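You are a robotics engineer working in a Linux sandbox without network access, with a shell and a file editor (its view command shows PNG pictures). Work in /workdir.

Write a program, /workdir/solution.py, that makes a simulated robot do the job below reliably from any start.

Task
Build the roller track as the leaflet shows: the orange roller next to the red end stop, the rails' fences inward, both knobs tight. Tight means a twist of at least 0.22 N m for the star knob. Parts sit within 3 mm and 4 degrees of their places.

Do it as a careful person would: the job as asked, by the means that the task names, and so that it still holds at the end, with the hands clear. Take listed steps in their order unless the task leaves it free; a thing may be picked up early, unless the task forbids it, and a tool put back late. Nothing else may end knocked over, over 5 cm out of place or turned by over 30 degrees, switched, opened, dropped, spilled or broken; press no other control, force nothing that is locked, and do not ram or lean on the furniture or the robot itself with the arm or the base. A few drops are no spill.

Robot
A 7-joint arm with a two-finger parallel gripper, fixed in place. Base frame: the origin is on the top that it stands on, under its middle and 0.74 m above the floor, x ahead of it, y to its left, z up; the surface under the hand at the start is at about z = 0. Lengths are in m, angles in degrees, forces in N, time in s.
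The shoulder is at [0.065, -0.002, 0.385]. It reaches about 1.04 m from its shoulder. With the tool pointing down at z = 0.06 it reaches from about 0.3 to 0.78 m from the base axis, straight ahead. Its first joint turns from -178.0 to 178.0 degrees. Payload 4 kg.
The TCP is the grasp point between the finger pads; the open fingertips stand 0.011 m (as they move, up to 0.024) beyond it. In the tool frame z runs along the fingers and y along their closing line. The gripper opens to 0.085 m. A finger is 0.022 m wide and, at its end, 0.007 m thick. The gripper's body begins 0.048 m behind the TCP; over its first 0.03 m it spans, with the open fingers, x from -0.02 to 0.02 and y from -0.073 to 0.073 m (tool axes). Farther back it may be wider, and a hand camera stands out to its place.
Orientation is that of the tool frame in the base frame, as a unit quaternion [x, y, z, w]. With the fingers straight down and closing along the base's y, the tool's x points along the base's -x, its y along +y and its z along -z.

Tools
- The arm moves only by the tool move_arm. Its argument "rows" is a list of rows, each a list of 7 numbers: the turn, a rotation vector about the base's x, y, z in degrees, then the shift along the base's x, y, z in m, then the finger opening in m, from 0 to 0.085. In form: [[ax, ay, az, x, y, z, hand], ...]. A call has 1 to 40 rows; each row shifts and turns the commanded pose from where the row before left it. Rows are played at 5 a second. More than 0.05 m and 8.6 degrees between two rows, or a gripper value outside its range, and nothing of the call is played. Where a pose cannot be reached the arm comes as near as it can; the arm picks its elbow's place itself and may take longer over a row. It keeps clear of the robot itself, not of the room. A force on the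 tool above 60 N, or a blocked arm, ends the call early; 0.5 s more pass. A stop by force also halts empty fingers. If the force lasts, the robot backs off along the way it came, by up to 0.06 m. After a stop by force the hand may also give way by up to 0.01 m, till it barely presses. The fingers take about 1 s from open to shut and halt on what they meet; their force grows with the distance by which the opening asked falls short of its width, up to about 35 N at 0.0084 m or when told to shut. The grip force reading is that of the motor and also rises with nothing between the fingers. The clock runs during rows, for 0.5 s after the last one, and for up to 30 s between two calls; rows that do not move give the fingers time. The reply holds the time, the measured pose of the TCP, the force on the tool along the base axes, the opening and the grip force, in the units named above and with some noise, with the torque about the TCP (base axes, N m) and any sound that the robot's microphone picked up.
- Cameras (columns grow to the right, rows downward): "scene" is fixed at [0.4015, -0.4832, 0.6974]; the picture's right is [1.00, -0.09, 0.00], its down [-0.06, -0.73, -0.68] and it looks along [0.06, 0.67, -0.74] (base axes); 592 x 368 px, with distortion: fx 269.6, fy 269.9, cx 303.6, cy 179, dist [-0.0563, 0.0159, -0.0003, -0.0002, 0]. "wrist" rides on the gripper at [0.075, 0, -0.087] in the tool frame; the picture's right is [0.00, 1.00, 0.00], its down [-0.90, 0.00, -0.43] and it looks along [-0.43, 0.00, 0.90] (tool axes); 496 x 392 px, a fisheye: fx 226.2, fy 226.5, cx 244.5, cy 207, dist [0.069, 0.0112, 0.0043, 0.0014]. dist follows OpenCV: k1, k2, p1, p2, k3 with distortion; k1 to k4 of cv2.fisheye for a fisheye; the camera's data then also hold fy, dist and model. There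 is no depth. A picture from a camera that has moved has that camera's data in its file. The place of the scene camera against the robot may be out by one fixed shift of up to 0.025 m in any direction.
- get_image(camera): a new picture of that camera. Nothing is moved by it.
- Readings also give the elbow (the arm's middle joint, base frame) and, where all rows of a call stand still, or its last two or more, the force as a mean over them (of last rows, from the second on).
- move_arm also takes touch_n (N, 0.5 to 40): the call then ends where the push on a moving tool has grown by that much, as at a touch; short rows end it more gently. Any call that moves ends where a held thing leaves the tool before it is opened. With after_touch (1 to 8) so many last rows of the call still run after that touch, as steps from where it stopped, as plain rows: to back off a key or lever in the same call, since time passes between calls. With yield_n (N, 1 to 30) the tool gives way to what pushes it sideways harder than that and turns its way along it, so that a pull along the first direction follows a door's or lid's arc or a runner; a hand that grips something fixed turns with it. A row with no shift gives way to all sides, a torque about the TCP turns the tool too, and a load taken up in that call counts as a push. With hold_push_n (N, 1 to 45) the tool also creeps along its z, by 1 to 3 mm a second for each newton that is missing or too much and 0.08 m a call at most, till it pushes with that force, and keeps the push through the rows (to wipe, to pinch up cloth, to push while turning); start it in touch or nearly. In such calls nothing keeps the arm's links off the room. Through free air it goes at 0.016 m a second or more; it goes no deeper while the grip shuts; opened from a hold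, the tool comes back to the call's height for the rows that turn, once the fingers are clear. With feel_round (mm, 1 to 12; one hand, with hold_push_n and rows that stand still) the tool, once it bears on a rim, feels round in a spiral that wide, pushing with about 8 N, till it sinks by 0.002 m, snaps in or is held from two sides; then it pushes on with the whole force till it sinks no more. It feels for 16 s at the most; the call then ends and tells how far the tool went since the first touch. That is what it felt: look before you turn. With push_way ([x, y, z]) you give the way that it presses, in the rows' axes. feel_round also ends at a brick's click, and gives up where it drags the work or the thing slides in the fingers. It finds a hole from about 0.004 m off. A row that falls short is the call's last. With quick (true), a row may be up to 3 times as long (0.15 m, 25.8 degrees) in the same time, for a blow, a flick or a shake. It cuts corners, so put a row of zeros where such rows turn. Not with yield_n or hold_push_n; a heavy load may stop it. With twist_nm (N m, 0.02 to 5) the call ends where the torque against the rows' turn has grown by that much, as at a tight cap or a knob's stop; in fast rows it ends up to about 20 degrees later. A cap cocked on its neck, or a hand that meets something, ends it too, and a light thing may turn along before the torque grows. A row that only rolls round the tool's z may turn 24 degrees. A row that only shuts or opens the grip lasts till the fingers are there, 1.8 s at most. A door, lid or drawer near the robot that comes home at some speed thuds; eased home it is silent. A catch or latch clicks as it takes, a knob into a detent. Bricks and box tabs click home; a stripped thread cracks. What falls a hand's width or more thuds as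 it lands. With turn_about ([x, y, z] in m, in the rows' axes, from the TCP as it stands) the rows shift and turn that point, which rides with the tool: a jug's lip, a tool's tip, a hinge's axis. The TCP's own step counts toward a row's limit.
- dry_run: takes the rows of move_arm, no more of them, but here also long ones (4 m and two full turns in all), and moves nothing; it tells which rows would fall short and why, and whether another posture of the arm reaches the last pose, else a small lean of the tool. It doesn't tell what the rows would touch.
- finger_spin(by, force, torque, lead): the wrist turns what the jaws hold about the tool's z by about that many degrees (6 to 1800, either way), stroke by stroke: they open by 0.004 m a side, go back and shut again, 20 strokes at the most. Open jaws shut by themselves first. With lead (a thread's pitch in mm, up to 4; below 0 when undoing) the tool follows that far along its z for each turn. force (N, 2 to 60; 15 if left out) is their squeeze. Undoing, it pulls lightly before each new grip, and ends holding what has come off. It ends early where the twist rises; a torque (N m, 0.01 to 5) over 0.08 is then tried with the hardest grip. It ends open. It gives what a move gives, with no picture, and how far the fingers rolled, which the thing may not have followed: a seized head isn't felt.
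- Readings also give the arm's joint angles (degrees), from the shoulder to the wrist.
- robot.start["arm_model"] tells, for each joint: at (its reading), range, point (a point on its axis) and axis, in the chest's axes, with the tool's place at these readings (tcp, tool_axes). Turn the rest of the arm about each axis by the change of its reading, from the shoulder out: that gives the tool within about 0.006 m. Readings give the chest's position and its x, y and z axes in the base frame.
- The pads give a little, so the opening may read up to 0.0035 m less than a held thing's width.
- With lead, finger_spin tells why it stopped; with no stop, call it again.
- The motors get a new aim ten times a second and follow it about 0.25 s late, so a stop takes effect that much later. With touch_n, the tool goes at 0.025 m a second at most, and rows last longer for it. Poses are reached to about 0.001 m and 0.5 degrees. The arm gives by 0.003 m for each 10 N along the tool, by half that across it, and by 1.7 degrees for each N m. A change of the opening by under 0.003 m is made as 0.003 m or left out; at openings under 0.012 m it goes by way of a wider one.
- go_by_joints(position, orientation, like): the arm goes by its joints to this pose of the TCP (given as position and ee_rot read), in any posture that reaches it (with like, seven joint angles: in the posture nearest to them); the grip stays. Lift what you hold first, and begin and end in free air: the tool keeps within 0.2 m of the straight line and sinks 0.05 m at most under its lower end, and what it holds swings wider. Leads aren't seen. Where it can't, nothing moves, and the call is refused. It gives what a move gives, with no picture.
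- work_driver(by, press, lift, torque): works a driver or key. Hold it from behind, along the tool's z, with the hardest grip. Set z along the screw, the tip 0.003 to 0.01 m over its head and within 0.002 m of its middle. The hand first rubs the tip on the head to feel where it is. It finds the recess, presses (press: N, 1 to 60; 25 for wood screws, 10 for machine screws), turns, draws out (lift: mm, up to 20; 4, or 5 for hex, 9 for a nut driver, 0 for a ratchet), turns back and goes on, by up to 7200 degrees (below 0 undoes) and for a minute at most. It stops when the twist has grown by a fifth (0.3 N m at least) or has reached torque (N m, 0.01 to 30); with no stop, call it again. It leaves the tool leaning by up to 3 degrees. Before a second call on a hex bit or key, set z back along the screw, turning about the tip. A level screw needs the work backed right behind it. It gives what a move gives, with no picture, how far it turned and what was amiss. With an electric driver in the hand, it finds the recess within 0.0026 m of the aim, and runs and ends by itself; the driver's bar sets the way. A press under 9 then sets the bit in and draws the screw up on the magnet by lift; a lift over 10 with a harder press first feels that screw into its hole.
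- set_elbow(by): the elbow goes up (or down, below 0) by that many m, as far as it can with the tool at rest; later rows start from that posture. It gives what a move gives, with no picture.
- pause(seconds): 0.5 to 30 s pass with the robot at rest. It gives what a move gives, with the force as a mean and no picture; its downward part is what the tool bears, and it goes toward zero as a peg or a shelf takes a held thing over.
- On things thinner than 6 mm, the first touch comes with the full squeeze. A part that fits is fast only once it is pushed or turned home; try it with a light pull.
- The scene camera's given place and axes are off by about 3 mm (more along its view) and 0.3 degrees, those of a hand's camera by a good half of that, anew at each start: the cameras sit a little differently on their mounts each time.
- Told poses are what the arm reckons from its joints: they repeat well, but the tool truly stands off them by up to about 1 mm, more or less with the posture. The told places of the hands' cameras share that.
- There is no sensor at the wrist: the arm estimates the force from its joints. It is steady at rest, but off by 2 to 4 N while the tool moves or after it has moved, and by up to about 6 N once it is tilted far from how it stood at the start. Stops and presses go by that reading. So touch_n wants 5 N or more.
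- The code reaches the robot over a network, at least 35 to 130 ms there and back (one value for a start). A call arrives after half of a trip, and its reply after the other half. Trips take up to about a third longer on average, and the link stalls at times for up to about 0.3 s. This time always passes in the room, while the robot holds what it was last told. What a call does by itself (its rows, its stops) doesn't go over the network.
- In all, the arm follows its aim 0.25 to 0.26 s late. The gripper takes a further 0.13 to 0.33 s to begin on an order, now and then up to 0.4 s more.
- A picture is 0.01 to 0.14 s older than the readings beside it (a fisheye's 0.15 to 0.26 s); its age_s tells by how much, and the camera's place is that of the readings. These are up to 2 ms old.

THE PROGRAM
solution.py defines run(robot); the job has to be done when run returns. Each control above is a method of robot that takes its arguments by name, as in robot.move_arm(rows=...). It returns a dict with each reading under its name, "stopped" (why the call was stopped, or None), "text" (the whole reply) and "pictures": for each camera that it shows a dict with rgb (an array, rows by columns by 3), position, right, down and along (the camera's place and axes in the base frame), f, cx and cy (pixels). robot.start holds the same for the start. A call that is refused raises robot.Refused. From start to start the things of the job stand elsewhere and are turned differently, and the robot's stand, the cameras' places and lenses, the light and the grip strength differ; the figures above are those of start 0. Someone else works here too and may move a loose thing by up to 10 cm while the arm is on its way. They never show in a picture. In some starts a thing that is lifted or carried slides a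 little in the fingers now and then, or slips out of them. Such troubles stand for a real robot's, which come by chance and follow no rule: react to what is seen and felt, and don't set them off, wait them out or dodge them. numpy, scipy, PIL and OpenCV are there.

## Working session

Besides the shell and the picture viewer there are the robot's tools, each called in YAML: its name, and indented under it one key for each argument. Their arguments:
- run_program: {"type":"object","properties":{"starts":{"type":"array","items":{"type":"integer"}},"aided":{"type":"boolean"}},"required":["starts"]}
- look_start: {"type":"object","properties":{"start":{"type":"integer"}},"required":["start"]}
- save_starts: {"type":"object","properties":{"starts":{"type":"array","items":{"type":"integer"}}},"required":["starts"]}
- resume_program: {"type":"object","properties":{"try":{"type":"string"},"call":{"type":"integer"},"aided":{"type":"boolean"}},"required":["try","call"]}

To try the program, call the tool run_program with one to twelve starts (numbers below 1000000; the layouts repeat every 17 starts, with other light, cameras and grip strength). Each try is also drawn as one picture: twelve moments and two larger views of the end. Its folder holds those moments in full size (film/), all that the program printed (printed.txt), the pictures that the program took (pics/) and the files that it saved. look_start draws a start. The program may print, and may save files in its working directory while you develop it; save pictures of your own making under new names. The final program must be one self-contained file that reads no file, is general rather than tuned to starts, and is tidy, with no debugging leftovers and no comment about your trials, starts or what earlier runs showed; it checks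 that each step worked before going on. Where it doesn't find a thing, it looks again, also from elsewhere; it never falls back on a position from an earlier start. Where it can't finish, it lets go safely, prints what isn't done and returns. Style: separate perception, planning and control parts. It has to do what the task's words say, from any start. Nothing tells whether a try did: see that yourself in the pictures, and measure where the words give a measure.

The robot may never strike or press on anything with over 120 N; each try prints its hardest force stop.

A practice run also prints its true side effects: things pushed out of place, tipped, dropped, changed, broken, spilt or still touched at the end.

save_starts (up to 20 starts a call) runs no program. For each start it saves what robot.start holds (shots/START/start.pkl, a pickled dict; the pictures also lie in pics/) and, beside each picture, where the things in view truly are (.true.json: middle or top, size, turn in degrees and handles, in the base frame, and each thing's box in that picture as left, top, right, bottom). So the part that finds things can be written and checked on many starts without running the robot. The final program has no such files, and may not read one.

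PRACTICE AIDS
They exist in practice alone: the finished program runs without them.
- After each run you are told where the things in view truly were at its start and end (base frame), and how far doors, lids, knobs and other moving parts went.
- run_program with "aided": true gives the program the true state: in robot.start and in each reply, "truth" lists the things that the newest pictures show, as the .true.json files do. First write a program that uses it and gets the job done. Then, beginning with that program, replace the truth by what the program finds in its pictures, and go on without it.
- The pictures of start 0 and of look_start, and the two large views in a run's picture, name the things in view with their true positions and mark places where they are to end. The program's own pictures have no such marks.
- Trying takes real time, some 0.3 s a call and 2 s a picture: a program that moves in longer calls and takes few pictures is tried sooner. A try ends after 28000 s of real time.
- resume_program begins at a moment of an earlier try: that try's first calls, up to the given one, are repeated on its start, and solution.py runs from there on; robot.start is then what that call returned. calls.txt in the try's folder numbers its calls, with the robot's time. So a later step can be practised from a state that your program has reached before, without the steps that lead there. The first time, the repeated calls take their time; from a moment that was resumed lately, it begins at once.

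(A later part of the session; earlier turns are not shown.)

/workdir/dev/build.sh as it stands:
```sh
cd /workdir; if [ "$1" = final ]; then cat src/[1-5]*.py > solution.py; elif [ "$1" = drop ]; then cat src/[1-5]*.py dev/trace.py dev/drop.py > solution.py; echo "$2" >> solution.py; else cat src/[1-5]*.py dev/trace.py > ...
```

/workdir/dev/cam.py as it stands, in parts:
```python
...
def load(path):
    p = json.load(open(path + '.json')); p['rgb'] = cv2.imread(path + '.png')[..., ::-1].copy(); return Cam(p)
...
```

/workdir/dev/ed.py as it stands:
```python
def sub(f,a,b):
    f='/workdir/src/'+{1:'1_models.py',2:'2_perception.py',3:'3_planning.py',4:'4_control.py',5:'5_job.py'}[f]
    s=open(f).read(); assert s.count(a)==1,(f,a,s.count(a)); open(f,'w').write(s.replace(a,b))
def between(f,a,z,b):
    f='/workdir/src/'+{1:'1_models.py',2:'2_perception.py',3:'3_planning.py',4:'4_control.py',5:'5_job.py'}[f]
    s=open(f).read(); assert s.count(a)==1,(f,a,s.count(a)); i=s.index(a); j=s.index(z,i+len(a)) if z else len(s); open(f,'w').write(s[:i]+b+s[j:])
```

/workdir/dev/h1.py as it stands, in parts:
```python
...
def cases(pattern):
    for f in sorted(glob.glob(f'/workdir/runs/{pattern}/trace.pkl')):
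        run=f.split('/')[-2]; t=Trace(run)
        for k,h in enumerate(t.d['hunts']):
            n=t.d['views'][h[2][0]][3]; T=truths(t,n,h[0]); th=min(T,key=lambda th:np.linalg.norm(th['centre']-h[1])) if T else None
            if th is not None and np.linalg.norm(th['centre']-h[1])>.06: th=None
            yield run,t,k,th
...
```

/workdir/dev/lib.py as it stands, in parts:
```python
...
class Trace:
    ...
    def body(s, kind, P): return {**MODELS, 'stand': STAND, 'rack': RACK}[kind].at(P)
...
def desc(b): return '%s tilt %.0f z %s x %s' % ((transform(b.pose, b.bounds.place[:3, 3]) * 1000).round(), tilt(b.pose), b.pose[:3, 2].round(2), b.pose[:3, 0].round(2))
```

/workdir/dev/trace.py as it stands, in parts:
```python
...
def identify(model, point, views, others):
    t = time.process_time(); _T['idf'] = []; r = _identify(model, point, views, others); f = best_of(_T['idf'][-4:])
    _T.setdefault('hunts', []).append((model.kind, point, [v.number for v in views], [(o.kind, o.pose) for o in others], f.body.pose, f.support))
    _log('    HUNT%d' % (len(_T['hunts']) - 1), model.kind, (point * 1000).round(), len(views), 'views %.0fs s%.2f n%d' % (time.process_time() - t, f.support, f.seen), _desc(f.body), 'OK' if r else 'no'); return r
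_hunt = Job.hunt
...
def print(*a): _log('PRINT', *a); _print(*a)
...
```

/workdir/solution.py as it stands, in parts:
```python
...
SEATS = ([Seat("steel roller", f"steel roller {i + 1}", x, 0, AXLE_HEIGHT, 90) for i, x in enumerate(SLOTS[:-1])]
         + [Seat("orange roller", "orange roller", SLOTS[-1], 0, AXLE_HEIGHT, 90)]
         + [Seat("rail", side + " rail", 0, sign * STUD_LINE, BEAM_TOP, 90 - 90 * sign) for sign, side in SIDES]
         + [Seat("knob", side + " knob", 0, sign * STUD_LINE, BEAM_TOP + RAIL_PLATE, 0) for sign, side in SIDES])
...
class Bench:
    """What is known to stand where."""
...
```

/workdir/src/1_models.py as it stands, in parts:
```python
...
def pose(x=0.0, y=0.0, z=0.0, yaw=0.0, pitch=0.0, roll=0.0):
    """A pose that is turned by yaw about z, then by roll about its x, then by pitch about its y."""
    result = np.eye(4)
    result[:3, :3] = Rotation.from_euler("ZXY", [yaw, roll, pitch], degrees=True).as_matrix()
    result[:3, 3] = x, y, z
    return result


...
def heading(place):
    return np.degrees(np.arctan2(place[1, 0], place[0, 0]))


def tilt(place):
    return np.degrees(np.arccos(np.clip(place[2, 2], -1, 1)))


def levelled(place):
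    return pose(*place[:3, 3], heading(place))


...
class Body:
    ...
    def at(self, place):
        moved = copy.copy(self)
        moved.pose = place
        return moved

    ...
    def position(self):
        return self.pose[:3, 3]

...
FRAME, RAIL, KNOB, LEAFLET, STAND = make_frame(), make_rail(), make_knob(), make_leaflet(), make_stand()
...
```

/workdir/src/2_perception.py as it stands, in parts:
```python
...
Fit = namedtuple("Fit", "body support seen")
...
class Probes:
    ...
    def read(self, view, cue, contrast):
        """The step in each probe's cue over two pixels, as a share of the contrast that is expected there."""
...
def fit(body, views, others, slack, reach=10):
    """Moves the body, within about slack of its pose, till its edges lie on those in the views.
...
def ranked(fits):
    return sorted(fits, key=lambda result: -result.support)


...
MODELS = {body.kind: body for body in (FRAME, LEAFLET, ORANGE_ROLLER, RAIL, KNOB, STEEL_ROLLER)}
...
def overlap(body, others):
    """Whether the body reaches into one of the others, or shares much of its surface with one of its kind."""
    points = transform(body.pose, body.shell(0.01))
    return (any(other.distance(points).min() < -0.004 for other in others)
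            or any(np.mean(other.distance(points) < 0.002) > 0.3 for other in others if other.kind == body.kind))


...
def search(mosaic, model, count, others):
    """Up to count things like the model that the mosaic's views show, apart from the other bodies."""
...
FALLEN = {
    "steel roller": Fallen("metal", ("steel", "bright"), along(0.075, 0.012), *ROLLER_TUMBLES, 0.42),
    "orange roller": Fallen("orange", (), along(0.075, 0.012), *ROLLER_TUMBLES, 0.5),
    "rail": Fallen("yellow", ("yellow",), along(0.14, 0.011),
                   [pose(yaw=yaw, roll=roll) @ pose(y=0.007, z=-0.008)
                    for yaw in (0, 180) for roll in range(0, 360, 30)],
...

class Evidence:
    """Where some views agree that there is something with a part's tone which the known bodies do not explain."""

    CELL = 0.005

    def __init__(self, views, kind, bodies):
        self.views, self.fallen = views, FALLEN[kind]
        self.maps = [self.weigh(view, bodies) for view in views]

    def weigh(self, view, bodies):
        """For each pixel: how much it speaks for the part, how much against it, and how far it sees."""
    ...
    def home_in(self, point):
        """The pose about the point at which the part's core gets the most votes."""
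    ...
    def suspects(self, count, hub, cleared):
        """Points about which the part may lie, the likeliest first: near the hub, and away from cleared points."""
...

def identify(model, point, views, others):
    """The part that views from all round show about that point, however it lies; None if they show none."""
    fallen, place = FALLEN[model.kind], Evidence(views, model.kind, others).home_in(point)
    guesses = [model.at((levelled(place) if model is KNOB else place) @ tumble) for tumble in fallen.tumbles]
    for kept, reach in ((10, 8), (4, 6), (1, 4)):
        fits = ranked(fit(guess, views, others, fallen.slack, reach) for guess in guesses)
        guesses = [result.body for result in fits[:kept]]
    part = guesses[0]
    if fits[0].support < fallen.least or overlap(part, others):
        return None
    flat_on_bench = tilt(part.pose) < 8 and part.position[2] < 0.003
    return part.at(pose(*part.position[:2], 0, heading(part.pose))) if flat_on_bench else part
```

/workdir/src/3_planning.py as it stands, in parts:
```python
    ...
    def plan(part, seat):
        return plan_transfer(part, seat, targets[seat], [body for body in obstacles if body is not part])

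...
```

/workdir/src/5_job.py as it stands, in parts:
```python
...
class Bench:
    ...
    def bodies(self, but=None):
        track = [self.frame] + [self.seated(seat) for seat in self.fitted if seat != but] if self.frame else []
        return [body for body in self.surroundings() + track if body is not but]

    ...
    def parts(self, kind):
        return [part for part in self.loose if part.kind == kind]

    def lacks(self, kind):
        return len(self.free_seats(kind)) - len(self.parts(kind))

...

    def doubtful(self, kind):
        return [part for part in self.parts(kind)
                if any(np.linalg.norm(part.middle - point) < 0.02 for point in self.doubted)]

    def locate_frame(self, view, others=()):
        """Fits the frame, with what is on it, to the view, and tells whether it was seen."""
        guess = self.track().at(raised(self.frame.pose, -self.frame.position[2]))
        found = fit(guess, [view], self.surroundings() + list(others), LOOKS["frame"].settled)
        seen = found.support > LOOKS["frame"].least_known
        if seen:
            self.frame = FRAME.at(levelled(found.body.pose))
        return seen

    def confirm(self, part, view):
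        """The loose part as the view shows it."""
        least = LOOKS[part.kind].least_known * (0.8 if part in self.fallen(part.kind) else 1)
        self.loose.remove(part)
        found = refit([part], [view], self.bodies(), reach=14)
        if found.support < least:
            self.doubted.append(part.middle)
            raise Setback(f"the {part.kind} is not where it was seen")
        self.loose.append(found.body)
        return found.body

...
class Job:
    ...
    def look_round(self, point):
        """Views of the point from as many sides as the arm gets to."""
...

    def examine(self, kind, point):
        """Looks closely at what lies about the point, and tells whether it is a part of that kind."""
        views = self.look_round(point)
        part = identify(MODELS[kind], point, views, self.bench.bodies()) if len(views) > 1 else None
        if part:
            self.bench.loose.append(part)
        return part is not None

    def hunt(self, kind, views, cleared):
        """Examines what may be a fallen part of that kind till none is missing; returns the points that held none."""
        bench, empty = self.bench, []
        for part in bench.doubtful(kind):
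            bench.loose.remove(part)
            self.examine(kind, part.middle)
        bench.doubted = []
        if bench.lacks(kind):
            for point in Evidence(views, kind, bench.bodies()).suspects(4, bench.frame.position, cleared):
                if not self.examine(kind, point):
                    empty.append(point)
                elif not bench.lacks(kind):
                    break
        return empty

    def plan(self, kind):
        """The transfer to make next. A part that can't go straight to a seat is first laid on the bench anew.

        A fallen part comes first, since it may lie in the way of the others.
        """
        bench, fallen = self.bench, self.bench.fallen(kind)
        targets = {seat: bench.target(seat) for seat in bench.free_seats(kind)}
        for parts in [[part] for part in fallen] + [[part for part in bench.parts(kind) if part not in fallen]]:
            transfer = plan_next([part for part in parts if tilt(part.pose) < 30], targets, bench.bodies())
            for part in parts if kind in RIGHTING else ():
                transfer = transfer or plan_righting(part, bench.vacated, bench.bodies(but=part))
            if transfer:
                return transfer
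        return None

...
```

View /workdir/m1.png

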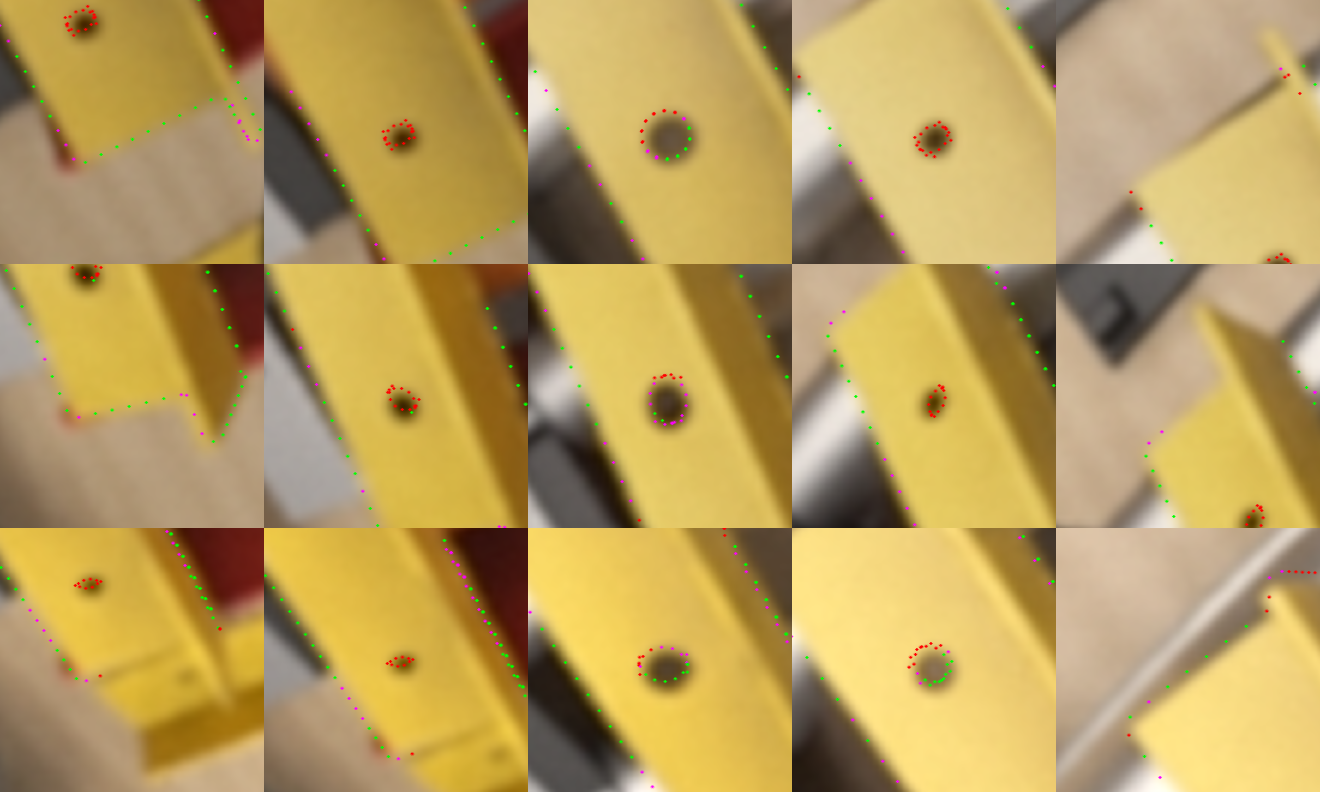

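```bash
cd /workdir; cat dev/h1.py | head -30; python3 - <<'EOF'
exec(open('/workdir/dev/lib.py').read())
H=pickle.load(open('/workdir/dev/hunts.pkl','rb'))
for kind in ('rail','knob'):
    print(kind)
    for h in sorted(H,key=lambda h:h['s']):
        if h['kind']==kind and h['s']<.75:
            b=MODELS[kind].at(h['P']); th=h['th']
            print('  ',h['run'],h['k'],len(h['views']),'%.2f'%h['s'],desc(b)[:27],'|',th and (th['centre'],th['tilt']))
EOF
grep -h "rail s" runs/026_start257/trace.txt | grep -v HUNT | cut -c1-70 | head -20
```

```text
exec(open('/workdir/dev/lib.py').read())
NAME={'knob':'star knob','rail':'guide rail','steel roller':'steel roller','orange roller':'brake roller'}
def truths(t, n, kind):
    """things of that kind seen around call n"""
    out=[]
    for m,things in sorted(t.d['truth'], key=lambda x:abs(x[0]-n))[:30]:
        for th in things:
            if th['name']==NAME[kind] and not any(np.linalg.norm(np.subtract(th['centre'],o['centre']))<.006 for o in out): out.append(th)
    return out
def cases(pattern):
    for f in sorted(glob.glob(f'/workdir/runs/{pattern}/trace.pkl')):
        run=f.split('/')[-2]; t=Trace(run)
        for k,h in enumerate(t.d['hunts']):
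            n=t.d['views'][h[2][0]][3]; T=truths(t,n,h[0]); th=min(T,key=lambda th:np.linalg.norm(th['centre']-h[1])) if T else None
            if th is not None and np.linalg.norm(th['centre']-h[1])>.06: th=None
            yield run,t,k,th
if __name__=='__main__':
    for run,t,k,th in cases('020*'):
        m,p,V,O,b=hunt_case(t,k); print(run,k,m.kind,len(V),'%.2f'%t.d['hunts'][k][5],desc(b)[:28],'|',th and (th['centre'],th['tilt'],th['foot_top_z']))
rail
   022_start11 2 4 0.42 [ 367. -151.   14.] tilt 90 | ([0.405, -0.15, 0.015], 5)
   022_start11 0 4 0.43 [ 338. -145.   12.] tilt 17 | ([0.303, -0.132, 0.013], 0)
   022_start11 1 4 0.47 [ 363. -147.   11.] tilt 9  | ([0.405, -0.15, 0.015], 5)
   020_start6 2 4 0.62 [ 342. -302.   14.] tilt 12 | ([0.324, -0.302, 0.016], 0)
   022_start5 0 3 0.72 [284.  41.  80.] tilt 6 z [ | ([0.284, 0.041, 0.08], 7)
   022_start0 0 4 0.72 [316. 162.  78.] tilt 7 z [ | ([0.314, 0.162, 0.078], 7)
knob
   022_start0 8 4 0.26 [384. 128.  21.] tilt 80 z  | ([0.383, 0.131, 0.051], 130)
   022_start5 5 3 0.30 [232. -27.   5.] tilt 46 z  | None
   020_start0 1 4 0.31 [374. 609.  24.] tilt 104 z | None
   020_start3 10 4 0.32 [359. 627.  54.] tilt 73 z  | None
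   022_start13 6 3 0.32 [282.  89.  21.] tilt 85 z  | None
   022_start15 5 4 0.33 [ 212. -232.   25.] tilt 68 | None
   022_start15 4 4 0.33 [ 241. -269.   25.] tilt 94 | None
   020_start3 9 4 0.33 [370. 446.  18.] tilt 153 z | None
   022_start6 3 4 0.34 [390.  22.  28.] tilt 131 z | None
   020_start2 9 3 0.34 [319. 663.  27.] tilt 83 z  | None
   022_start15 8 4 0.34 [ 242. -274.   20.] tilt 11 | None
   020_start3 1 2 0.35 [-123. -174.    7.] tilt 70 | None
   022_start6 9 4 0.36 [ 400. -232.   12.] tilt 58 | None
   022_start6 16 4 0.39 [ 266. -225.   13.] tilt 66 | None
   022_start15 6 4 0.40 [ 454. -131.   24.] tilt 99 | None
   022_start0 1 4 0.41 [390. 117.  38.] tilt 94 z  | ([0.383, 0.131, 0.051], 130)
   022_start6 11 4 0.41 [ 268. -232.   14.] tilt 83 | None
   022_start5 3 4 0.48 [389. -64.  20.] tilt 153 z | ([0.383, -0.068, 0.02], 180)
   022_start6 14 4 0.48 [ 266. -224.    9.] tilt 11 | None
   022_start15 2 4 0.54 [ 306. -435.   18.] tilt 15 | ([0.3, -0.437, 0.02], 180)
   022_start13 0 4 0.57 [332.  77.  67.] tilt 78 z  | ([0.332, 0.076, 0.068], 78)
   022_start4 1 4 0.60 [238. 304.  75.] tilt 41 z  | ([0.239, 0.303, 0.075], 39)
   022_start5 4 3 0.65 [268.  81.  58.] tilt 52 z  | ([0.268, 0.08, 0.059], 53)
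   022_start5 2 3 0.65 [268.  81.  57.] tilt 49 z  | ([0.268, 0.08, 0.059], 53)
   022_start0 10 4 0.70 [319. 181.  57.] tilt 55 z  | ([0.317, 0.181, 0.057], 55)
   022_start0 7 4 0.70 [318. 180.  57.] tilt 56 z  | ([0.317, 0.181, 0.057], 55)
   020_start1 2 4 0.71 [418.  44.  23.] tilt 78 z  | ([0.419, 0.044, 0.023], 79)
   020_start3 3 4 0.72 [325. -33.  13.] tilt 85 z  | ([0.327, -0.034, 0.016], 90)
   020_start2 4 4 0.73 [327.  56.  20.] tilt 179 z | ([0.327, 0.055, 0.02], 180)
   020_start1 1 4 0.73 [455. -10.  46.] tilt 178 z | ([0.455, -0.011, 0.02], 0)
   020_start2 3 4 0.74 [326.  56.  20.] tilt 175 z | ([0.327, 0.055, 0.02], 180)
    fit82 v30 ranked.settle rail s0.83 n200 moved [-1.4  -0.02 -0.23  
    fit83 v30 refit.settle rail s0.82 n200 moved [ 0.03  0.02 -0.2   0
    fit84 v31 ranked.settle rail s0.95 n177 moved [-0.07  0.06 -0.36  
PRINT Setback: the rail slipped out of the fingers
    fit129 v90 ranked.settle rail s0.87 n199 moved [-1.13 -0.36 -0.07 
    fit130 v91 ranked.settle rail s0.93 n177 moved [-0.23 -0.24 -0.41 
    fit131 v92 aim.fit_held rail s0.50 n105 moved [ 0.04 -0.44 -0.56 -
    fit132 v92 aim.fit_held rail s0.70 n105 moved [-0.92 -0.01 -2.18  
    fit135 v93 check_seated.inspect rail s0.71 n231 moved [-0.7  -0.19
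```

```bash
cd /workdir; cat > dev/k3.py <<'EOF'
exec(open('/workdir/dev/h1.py').read().split("if __name__")[0])
import re
rows=[]
for pat in ('022*','024*','025*'):
  for run,t,k,th in cases(pat):
    kind,point,vs,others,P,s=t.d['hunts'][k]
    m=re.search(r'HUNT%d .* n(\d+)'%k,open(f'/workdir/runs/{run}/trace.txt').read()); n=int(m.group(1)); b=MODELS[kind].at(P)
    good=th is not None and np.linalg.norm(b.middle-th['centre'])<.008 and abs(tilt(P)-th['tilt'])<15
    ov=overlap(b,[t.body(*o) for o in others])
    rows.append((kind,good,round(s,2),n//len(vs),ov,th is not None))
for kind in FALLEN:
    print(kind,'good',sorted((s,n) for k,g,s,n,ov,_ in rows if k==kind and g)[:22], 'overlapping good',[(s,n) for k,g,s,n,ov,_ in rows if k==kind and g and ov])
    print(kind,'misfit',sorted((s,n) for k,g,s,n,ov,near in rows if k==kind and not g and not ov and near)[::-1][:16])
    print(kind,'false',sorted((s,n) for k,g,s,n,ov,near in rows if k==kind and not g and not ov and not near)[::-1][:16])
EOF
python3 dev/k3.py
```

```text
steel roller good [] overlapping good []
steel roller misfit [(np.float64(0.82), 156), (np.float64(0.82), 156), (np.float64(0.71), 209), (np.float64(0.61), 173), (np.float64(0.6), 197), (np.float64(0.58), 213), (np.float64(0.54), 195), (np.float64(0.54), 184), (np.float64(0.53), 186), (np.float64(0.46), 189)]
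steel roller false []
orange roller good [] overlapping good []
orange roller misfit [(np.float64(0.92), 161), (np.float64(0.78), 188), (np.float64(0.77), 191), (np.float64(0.77), 188), (np.float64(0.7), 152)]
orange roller false []
rail good [(np.float64(0.66), 259), (np.float64(0.67), 258), (np.float64(0.68), 245), (np.float64(0.72), 246), (np.float64(0.72), 298), (np.float64(0.77), 323), (np.float64(0.77), 324), (np.float64(0.79), 263), (np.float64(0.79), 323), (np.float64(0.84), 263), (np.float64(0.86), 220), (np.float64(0.88), 260), (np.float64(0.89), 247), (np.float64(0.89), 300), (np.float64(0.9), 265)] overlapping good []
rail misfit [(np.float64(0.53), 342), (np.float64(0.5), 221), (np.float64(0.49), 223), (np.float64(0.48), 343), (np.float64(0.48), 342), (np.float64(0.47), 351), (np.float64(0.47), 345), (np.float64(0.46), 344), (np.float64(0.46), 329), (np.float64(0.44), 237), (np.float64(0.43), 329), (np.float64(0.42), 268)]
rail false [(np.float64(0.81), 350)]
knob good [(np.float64(0.57), 95), (np.float64(0.6), 98), (np.float64(0.61), 101), (np.float64(0.61), 103), (np.float64(0.61), 105), (np.float64(0.63), 97), (np.float64(0.63), 97), (np.float64(0.65), 101), (np.float64(0.65), 102), (np.float64(0.65), 107), (np.float64(0.67), 101), (np.float64(0.7), 100), (np.float64(0.7), 100), (np.float64(0.7), 101), (np.float64(0.71), 96), (np.float64(0.74), 95), (np.float64(0.76), 106), (np.float64(0.77), 93), (np.float64(0.78), 92), (np.float64(0.8), 96), (np.float64(0.8), 110), (np.float64(0.81), 102)] overlapping good []
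knob misfit [(np.float64(0.54), 113), (np.float64(0.53), 110), (np.float64(0.48), 104), (np.float64(0.44), 101), (np.float64(0.44), 100), (np.float64(0.41), 110), (np.float64(0.28), 46)]
knob false [(np.float64(0.29), 117), (np.float64(0.17), 115), (np.float64(0.15), 105), (np.float64(0.13), 118), (np.float64(0.13), 115), (np.float64(0.13), 108), (np.float64(0.13), 102), (np.float64(0.11), 101), (np.float64(0.1), 111), (np.float64(0.1), 106), (np.float64(0.09), 103), (np.float64(0.08), 109), (np.float64(0.08), 103), (np.float64(0.08), 103), (np.float64(0.08), 102), (np.float64(0.08), 102)]
```

```bash
cd /workdir; cp -r src old/src_026; cat > /tmp/e.py <<'EOF'
exec(open('/workdir/dev/ed.py').read())
between(2,'def identify(model, point, views, others):',None,'''def identify(model, point, views, others):
    """Fits a part, however it lies, to what views from all round show about that point."""
    fallen, place = FALLEN[model.kind], Evidence(views, model.kind, others).home_in(point)
    guesses = [model.at((levelled(place) if model is KNOB else place) @ tumble) for tumble in fallen.tumbles]
    for kept, reach in ((10, 8), (4, 6), (1, 4)):
        fits = ranked(fit(guess, views, others, fallen.slack, reach) for guess in guesses)
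        guesses = [result.body for result in fits[:kept]]
    part, support, seen = fits[0]
    if overlap(part, others):
        support = 0.0
    elif tilt(part.pose) < 8 and part.position[2] < 0.003:
        part = part.at(pose(*part.position[:2], 0, heading(part.pose)))
    return Fit(part, support, seen)
''')
sub(2,'''

class Evidence:''','''LENIENCY = 0.7  # the share of the least support that will do for a fallen part where nothing better is seen


class Evidence:''')
sub(2,'''}
LENIENCY''','''}
LENIENCY''')
between(5,'    def doubtful(self, kind):','    def locate_frame(','''    def suspects(self, kind, views, cleared):
        """The points at which to look closely for a part of that kind: first those of parts that are in doubt."""
        doubted, self.doubted = self.doubted, []
        for part in self.parts(kind):
            if any(np.linalg.norm(part.middle - point) < 0.02 for point in doubted):
                self.loose.remove(part)
                yield part.middle
        if self.lacks(kind):
            yield from Evidence(views, kind, self.bodies()).suspects(4, self.frame.position, cleared)

''')
sub(5,'(0.8 if part in self.fallen(part.kind) else 1)','(LENIENCY if part in self.fallen(part.kind) else 1)')
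between(5,'    def examine(self, kind, point):','    def plan(self, kind):','''    def hunt(self, kind, views, cleared):
        """Examines what may be a fallen part of that kind till none is missing; returns the points that held none."""
        bench, least, empty, unsure = self.bench, FALLEN[kind].least, [], []
        for point in bench.suspects(kind, views, cleared):
            closer = self.look_round(point)
            found = identify(MODELS[kind], point, closer, bench.bodies()) if len(closer) > 1 else Fit(None, 0.0, 0)
            if found.support > least:
                bench.loose.append(found.body)
            else:
                empty.append(point)
                unsure.append(found)
            if not bench.lacks(kind):
                break
        for found in ranked(unsure):
            if bench.lacks(kind) and found.support > LENIENCY * least and not overlap(found.body, bench.bodies()):
                bench.loose.append(found.body)
        return empty

''')
EOF
python3 /tmp/e.py; grep -n -B4 -A4 "^LENIENCY" src/2_perception.py; sed -i "s/'OK' if r else 'no'); return r/'OK' if r.support > FALLEN[model.kind].least else 'no %.2f' % r.support); return r/" dev/trace.py; sh dev/build.sh; sed -n 128,146p runs/026_start257/trace.txt | cut -c1-220
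```

```text
477-                    for pitch, step in ((0, 360), (45, 60), (88, 30), (135, 60), (180, 360))
478-                    for yaw in range(0, 360, step)],
479-                   [0.005, 0.005, 0.005, 6, 6, 6], 0.55),
480-}
481:LENIENCY = 0.7  # the share of the least support that will do for a fallen part where nothing better is seen
482-
483-
484-class Evidence:
485-    """Where some views agree that there is something with a part's tone which the known bodies do not explain."""
2033 solution.py
#107 172.6 release.set_opening 1  [0.2816, 0.1483, 0.0523] y0.2 p-0.7 r-9.1 F [-0.4, -0.7, 0.6] T [0.22, 0.15, -0.11] g 0.04 0.0 J [51, 47, 13, 136, -39, 3, -2] miss [0. 0. 0. 0. 0. 0.]
#108 173.4 release.follow 1  [0.2812, 0.1548, 0.092] y0.2 p-0.8 r-8.9 F [-1.0, -0.4, -0.3] T [0.13, -0.04, -0.09] g 0.04 0.2 J [60, 40, 23, 135, -36, 13, -4] miss [ 0.1  0.2  0.2  0.1 -0.1  0. ]
#109 174.9 check_seated.follow 1  [0.281, 0.1564, 0.1062] y0.2 p-0.7 r-8.9 F [-0.6, -0.2, -1.9] T [-0.01, 0.06, -0.07] g 0.0852 0.0 J [63, 38, 27, 135, -34, 17, -6] miss [ 0.  -0.7 -0.6 -0.   0.1 -0. ]
#110 176.0 check_seated.look.shoot.rest 0  [0.281, 0.1564, 0.1062] y0.2 p-0.7 r-8.9 F [-0.6, 0.0, -1.9] T [-0.04, 0.06, -0.08] g 0.0852 0.1 J [63, 38, 27, 135, -34, 17, -6]
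    fit80 v29 inspect.locate_frame frame s0.82 n392 moved [ 0.18 -0.02 -1.29  0.13 -0.04  0.02] at [280.1 250.1  -1.3] -89.9
    fit81 v29 check_seated.inspect orange roller s0.83 n181 moved [ 0.09 -0.05 -1.22 -0.    1.1   0.05] at [280.7 146.2  36.3] 0.0
#112 180.7 approach.travel.follow 12  [0.3727, 0.0292, 0.135] y-2.5 p0.1 r-0.0 F [0.2, 0.3, -0.9] T [-0.16, 0.24, -0.22] g 0.0216 0.1 J [19, 32, 19, 131, -30, 20, 23] miss [0.6 0.  0.1 0.  0.  0.1]
#113 181.8 approach.look.shoot.rest 0  [0.3726, 0.0294, 0.135] y-2.5 p-0.0 r-0.0 F [0.2, 0.4, -0.7] T [-0.16, 0.24, -0.22] g 0.0216 0.0 J [19, 32, 19, 131, -30, 20, 23]
    fit82 v30 ranked.settle rail s0.83 n200 moved [-1.4  -0.02 -0.23  0.03 -0.02 -0.04] at [371.6  50.3  -0.2] -2.7
    fit83 v30 refit.settle rail s0.82 n200 moved [ 0.03  0.02 -0.2   0.03 -0.03  0.  ] at [371.6  50.3  -0.4] -2.7
#115 183.4 take.follow 2  [0.3708, 0.0299, 0.0697] y-2.9 p0.3 r-0.2 F [-0.9, 1.0, -0.3] T [-0.05, -0.06, -0.02] g 0.0216 0.1 J [9, 43, 6, 132, -37, 6, 29] miss [-0.   0.7  0.1 -0.3  0.4 -0.1]
#116 184.5 take.look.shoot.rest 0  [0.3708, 0.0298, 0.0696] y-2.9 p0.2 r-0.1 F [-0.9, 0.9, -0.5] T [-0.07, -0.08, 0.0] g 0.0216 0.0 J [9, 43, 5, 132, -37, 6, 29]
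    fit84 v31 ranked.settle rail s0.95 n177 moved [-0.07  0.06 -0.36  0.04 -0.03  0.08] at [371.6  50.4  -0.6] -2.7
#118 186.8 take.feel_to 1 ['touch_n'] [0.3707, 0.0295, 0.0346] y-2.6 p0.0 r0.1 F [-1.4, -0.5, 0.1] T [0.06, -0.07, -0.12] g 0.0216 0.0 J [3, 49, -1, 132, -37, -1, 29] miss [-0.2  0.4  0.4  0.  -0.1 -0.1]
#119 188.4 take.set_opening 1  [0.3706, 0.0294, 0.0346] y-2.5 p0.0 r0.1 F [-1.4, -0.6, 0.8] T [0.11, -0.35, -0.18] g 0.0028 36.2 J [4, 49, -1, 132, -37, -1, 29] miss [-0.3  0.3  0.4  0.  -0.1  0. ]
#120 189.7 take.follow 3  [0.3704, 0.0295, 0.0799] y-2.5 p-0.2 r0.2 F [0.1, 0.7, -0.5] T [-0.08, 0.11, -0.34] g 0.0028 35.9 J [9, 41, 6, 132, -36, 7, 28] miss [-0.2  0.1  0.3  0.1 -0.2 -0. ]
#121 193.5 aim.travel.follow 16  [0.2449, 0.2493, 0.1362] y90.3 p0.3 r-0.2 F [-2.1, 0.4, -0.6] T [-0.01, -0.08, -0.13] g 0.0 32.4 J [56, 30, 4, 131, -6, 17, 42] stopped in row 16: the held thing left the tool
PRINT Setback: the rail slipped out of the fingers
#122 194.7 let_go.set_opening 1  [0.2447, 0.2489, 0.1359] y90.2 p0.3 r-0.2 F [-1.8, -0.1, -0.5] T [0.1, -0.07, -0.12] g 0.014 0.1 J [56, 30, 4, 131, -6, 17, 43] miss [-0.2 -0.4 -0.3  0.  -0.  -0.2]
```

run_program:
  starts: [257]

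```text
start 257: the program ran to its end; ended at 550 s after 325 calls; force stops 0; side effects: none; picture: runs/027_start257/film.png
truly, at the start (base frame, m): steel roller middle [0.28, 0.687, 0.019], turned -90.0 degrees; steel roller middle [0.28, 0.463, 0.019], turned -90.0 degrees; steel roller middle [0.28, 0.575, 0.019], turned -90.0 degrees; steel roller middle [0.28, 0.519, 0.019], turned -90.0 degrees; brake roller middle [0.28, 0.631, 0.019], turned -90.0 degrees; guide rail middle [0.372, 0.046, 0.013], turned -3.0 degrees; guide rail middle [0.298, -0.024, 0.013], turned 1.0 degrees; star knob middle [0.274, -0.17, 0.02], turned -96.0 degrees; star knob middle [0.468, -0.126, 0.02], turned -19.0 degrees; track frame middle [0.28, 0.25, 0.039], turned -90.0 degrees
truly, at the end (base frame, m): steel roller middle [0.28, 0.259, 0.038], turned -90.0 degrees; steel roller middle [0.28, 0.369, 0.038], turned -90.0 degrees; steel roller middle [0.28, 0.201, 0.038], turned -90.0 degrees; steel roller middle [0.281, 0.313, 0.038], turned -90.0 degrees; brake roller middle [0.281, 0.147, 0.038], turned -90.0 degrees; guide rail middle [0.182, 0.251, 0.059], turned 90.0 degrees; guide rail middle [0.379, 0.25, 0.059], turned -90.0 degrees; star knob middle [0.177, 0.25, 0.068], turned -9.0 degrees; star knob middle [0.383, 0.25, 0.068], turned 23.0 degrees; track frame middle [0.28, 0.25, 0.039], turned -90.0 degrees; leaflet middle [0.582, 0.389, 0.133], turned -80.0 degrees
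The roller track is built.
```

```bash
cd /workdir; cat > dev/resume.py <<'EOF'

_bi = Bench.__init__
def _b2(self):
    _bi(self)
    for s in SEATS[:_DONE]: self.fitted[s] = pose(s.x, s.y, s.z, s.yaw)
Bench.__init__ = _b2
EOF
(cat src/[1-5]*.py dev/trace.py dev/resume.py; echo "_DONE = 5") > solution.py; sed -n 119,125p runs/026_start257/calls.txt | cut -c1-200
```

```text
119 188.4 s move_arm
120 189.7 s move_arm
121 193.5 s move_arm
122 194.7 s move_arm
123 195.7 s move_arm
124 199.2 s move_arm
125 200.2 s pause
```

resume_program:
  try: "026_start257"
  call: 123

```text
start 257: the program ran to its end; ended at 888 s after 318 calls; force stops 0; side effects: none; picture: runs/028_start257/film.png
truly, at the start (base frame, m): steel roller middle [0.28, 0.687, 0.019], turned -90.0 degrees; steel roller middle [0.28, 0.463, 0.019], turned -90.0 degrees; steel roller middle [0.28, 0.575, 0.019], turned -90.0 degrees; steel roller middle [0.28, 0.519, 0.019], turned -90.0 degrees; brake roller middle [0.28, 0.631, 0.019], turned -90.0 degrees; guide rail middle [0.372, 0.046, 0.013], turned -3.0 degrees; guide rail middle [0.298, -0.024, 0.013], turned 1.0 degrees; star knob middle [0.274, -0.17, 0.02], turned -96.0 degrees; star knob middle [0.468, -0.126, 0.02], turned -19.0 degrees; track frame middle [0.28, 0.25, 0.039], turned -90.0 degrees
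truly, at the end (base frame, m): steel roller middle [0.281, 0.258, 0.038], turned -90.0 degrees; steel roller middle [0.28, 0.369, 0.038], turned -90.0 degrees; steel roller middle [0.278, 0.201, 0.038], turned -90.0 degrees; steel roller middle [0.28, 0.314, 0.038], turned -90.0 degrees; brake roller middle [0.28, 0.146, 0.038], turned -90.0 degrees; guide rail middle [0.181, 0.25, 0.059], turned 90.0 degrees; guide rail middle [0.378, 0.249, 0.059], turned -90.0 degrees; star knob middle [0.177, 0.25, 0.068], turned -11.0 degrees; star knob middle [0.383, 0.25, 0.068], turned 26.0 degrees; track frame middle [0.28, 0.25, 0.039], turned -90.0 degrees; leaflet middle [0.582, 0.389, 0.133], turned -80.0 degrees
Setback: the knob slipped out of the fingers
The roller track is built.
```

```bash
cd /workdir; sh dev/build.sh drop "_DROP_MAX, _ROLLERS, _DROP_P, _TIME = {'rail': 1, 'knob': 1}, True, {'rail': 0.65, 'knob': 0.65}, 1700"
```

```text
2081 solution.py
```

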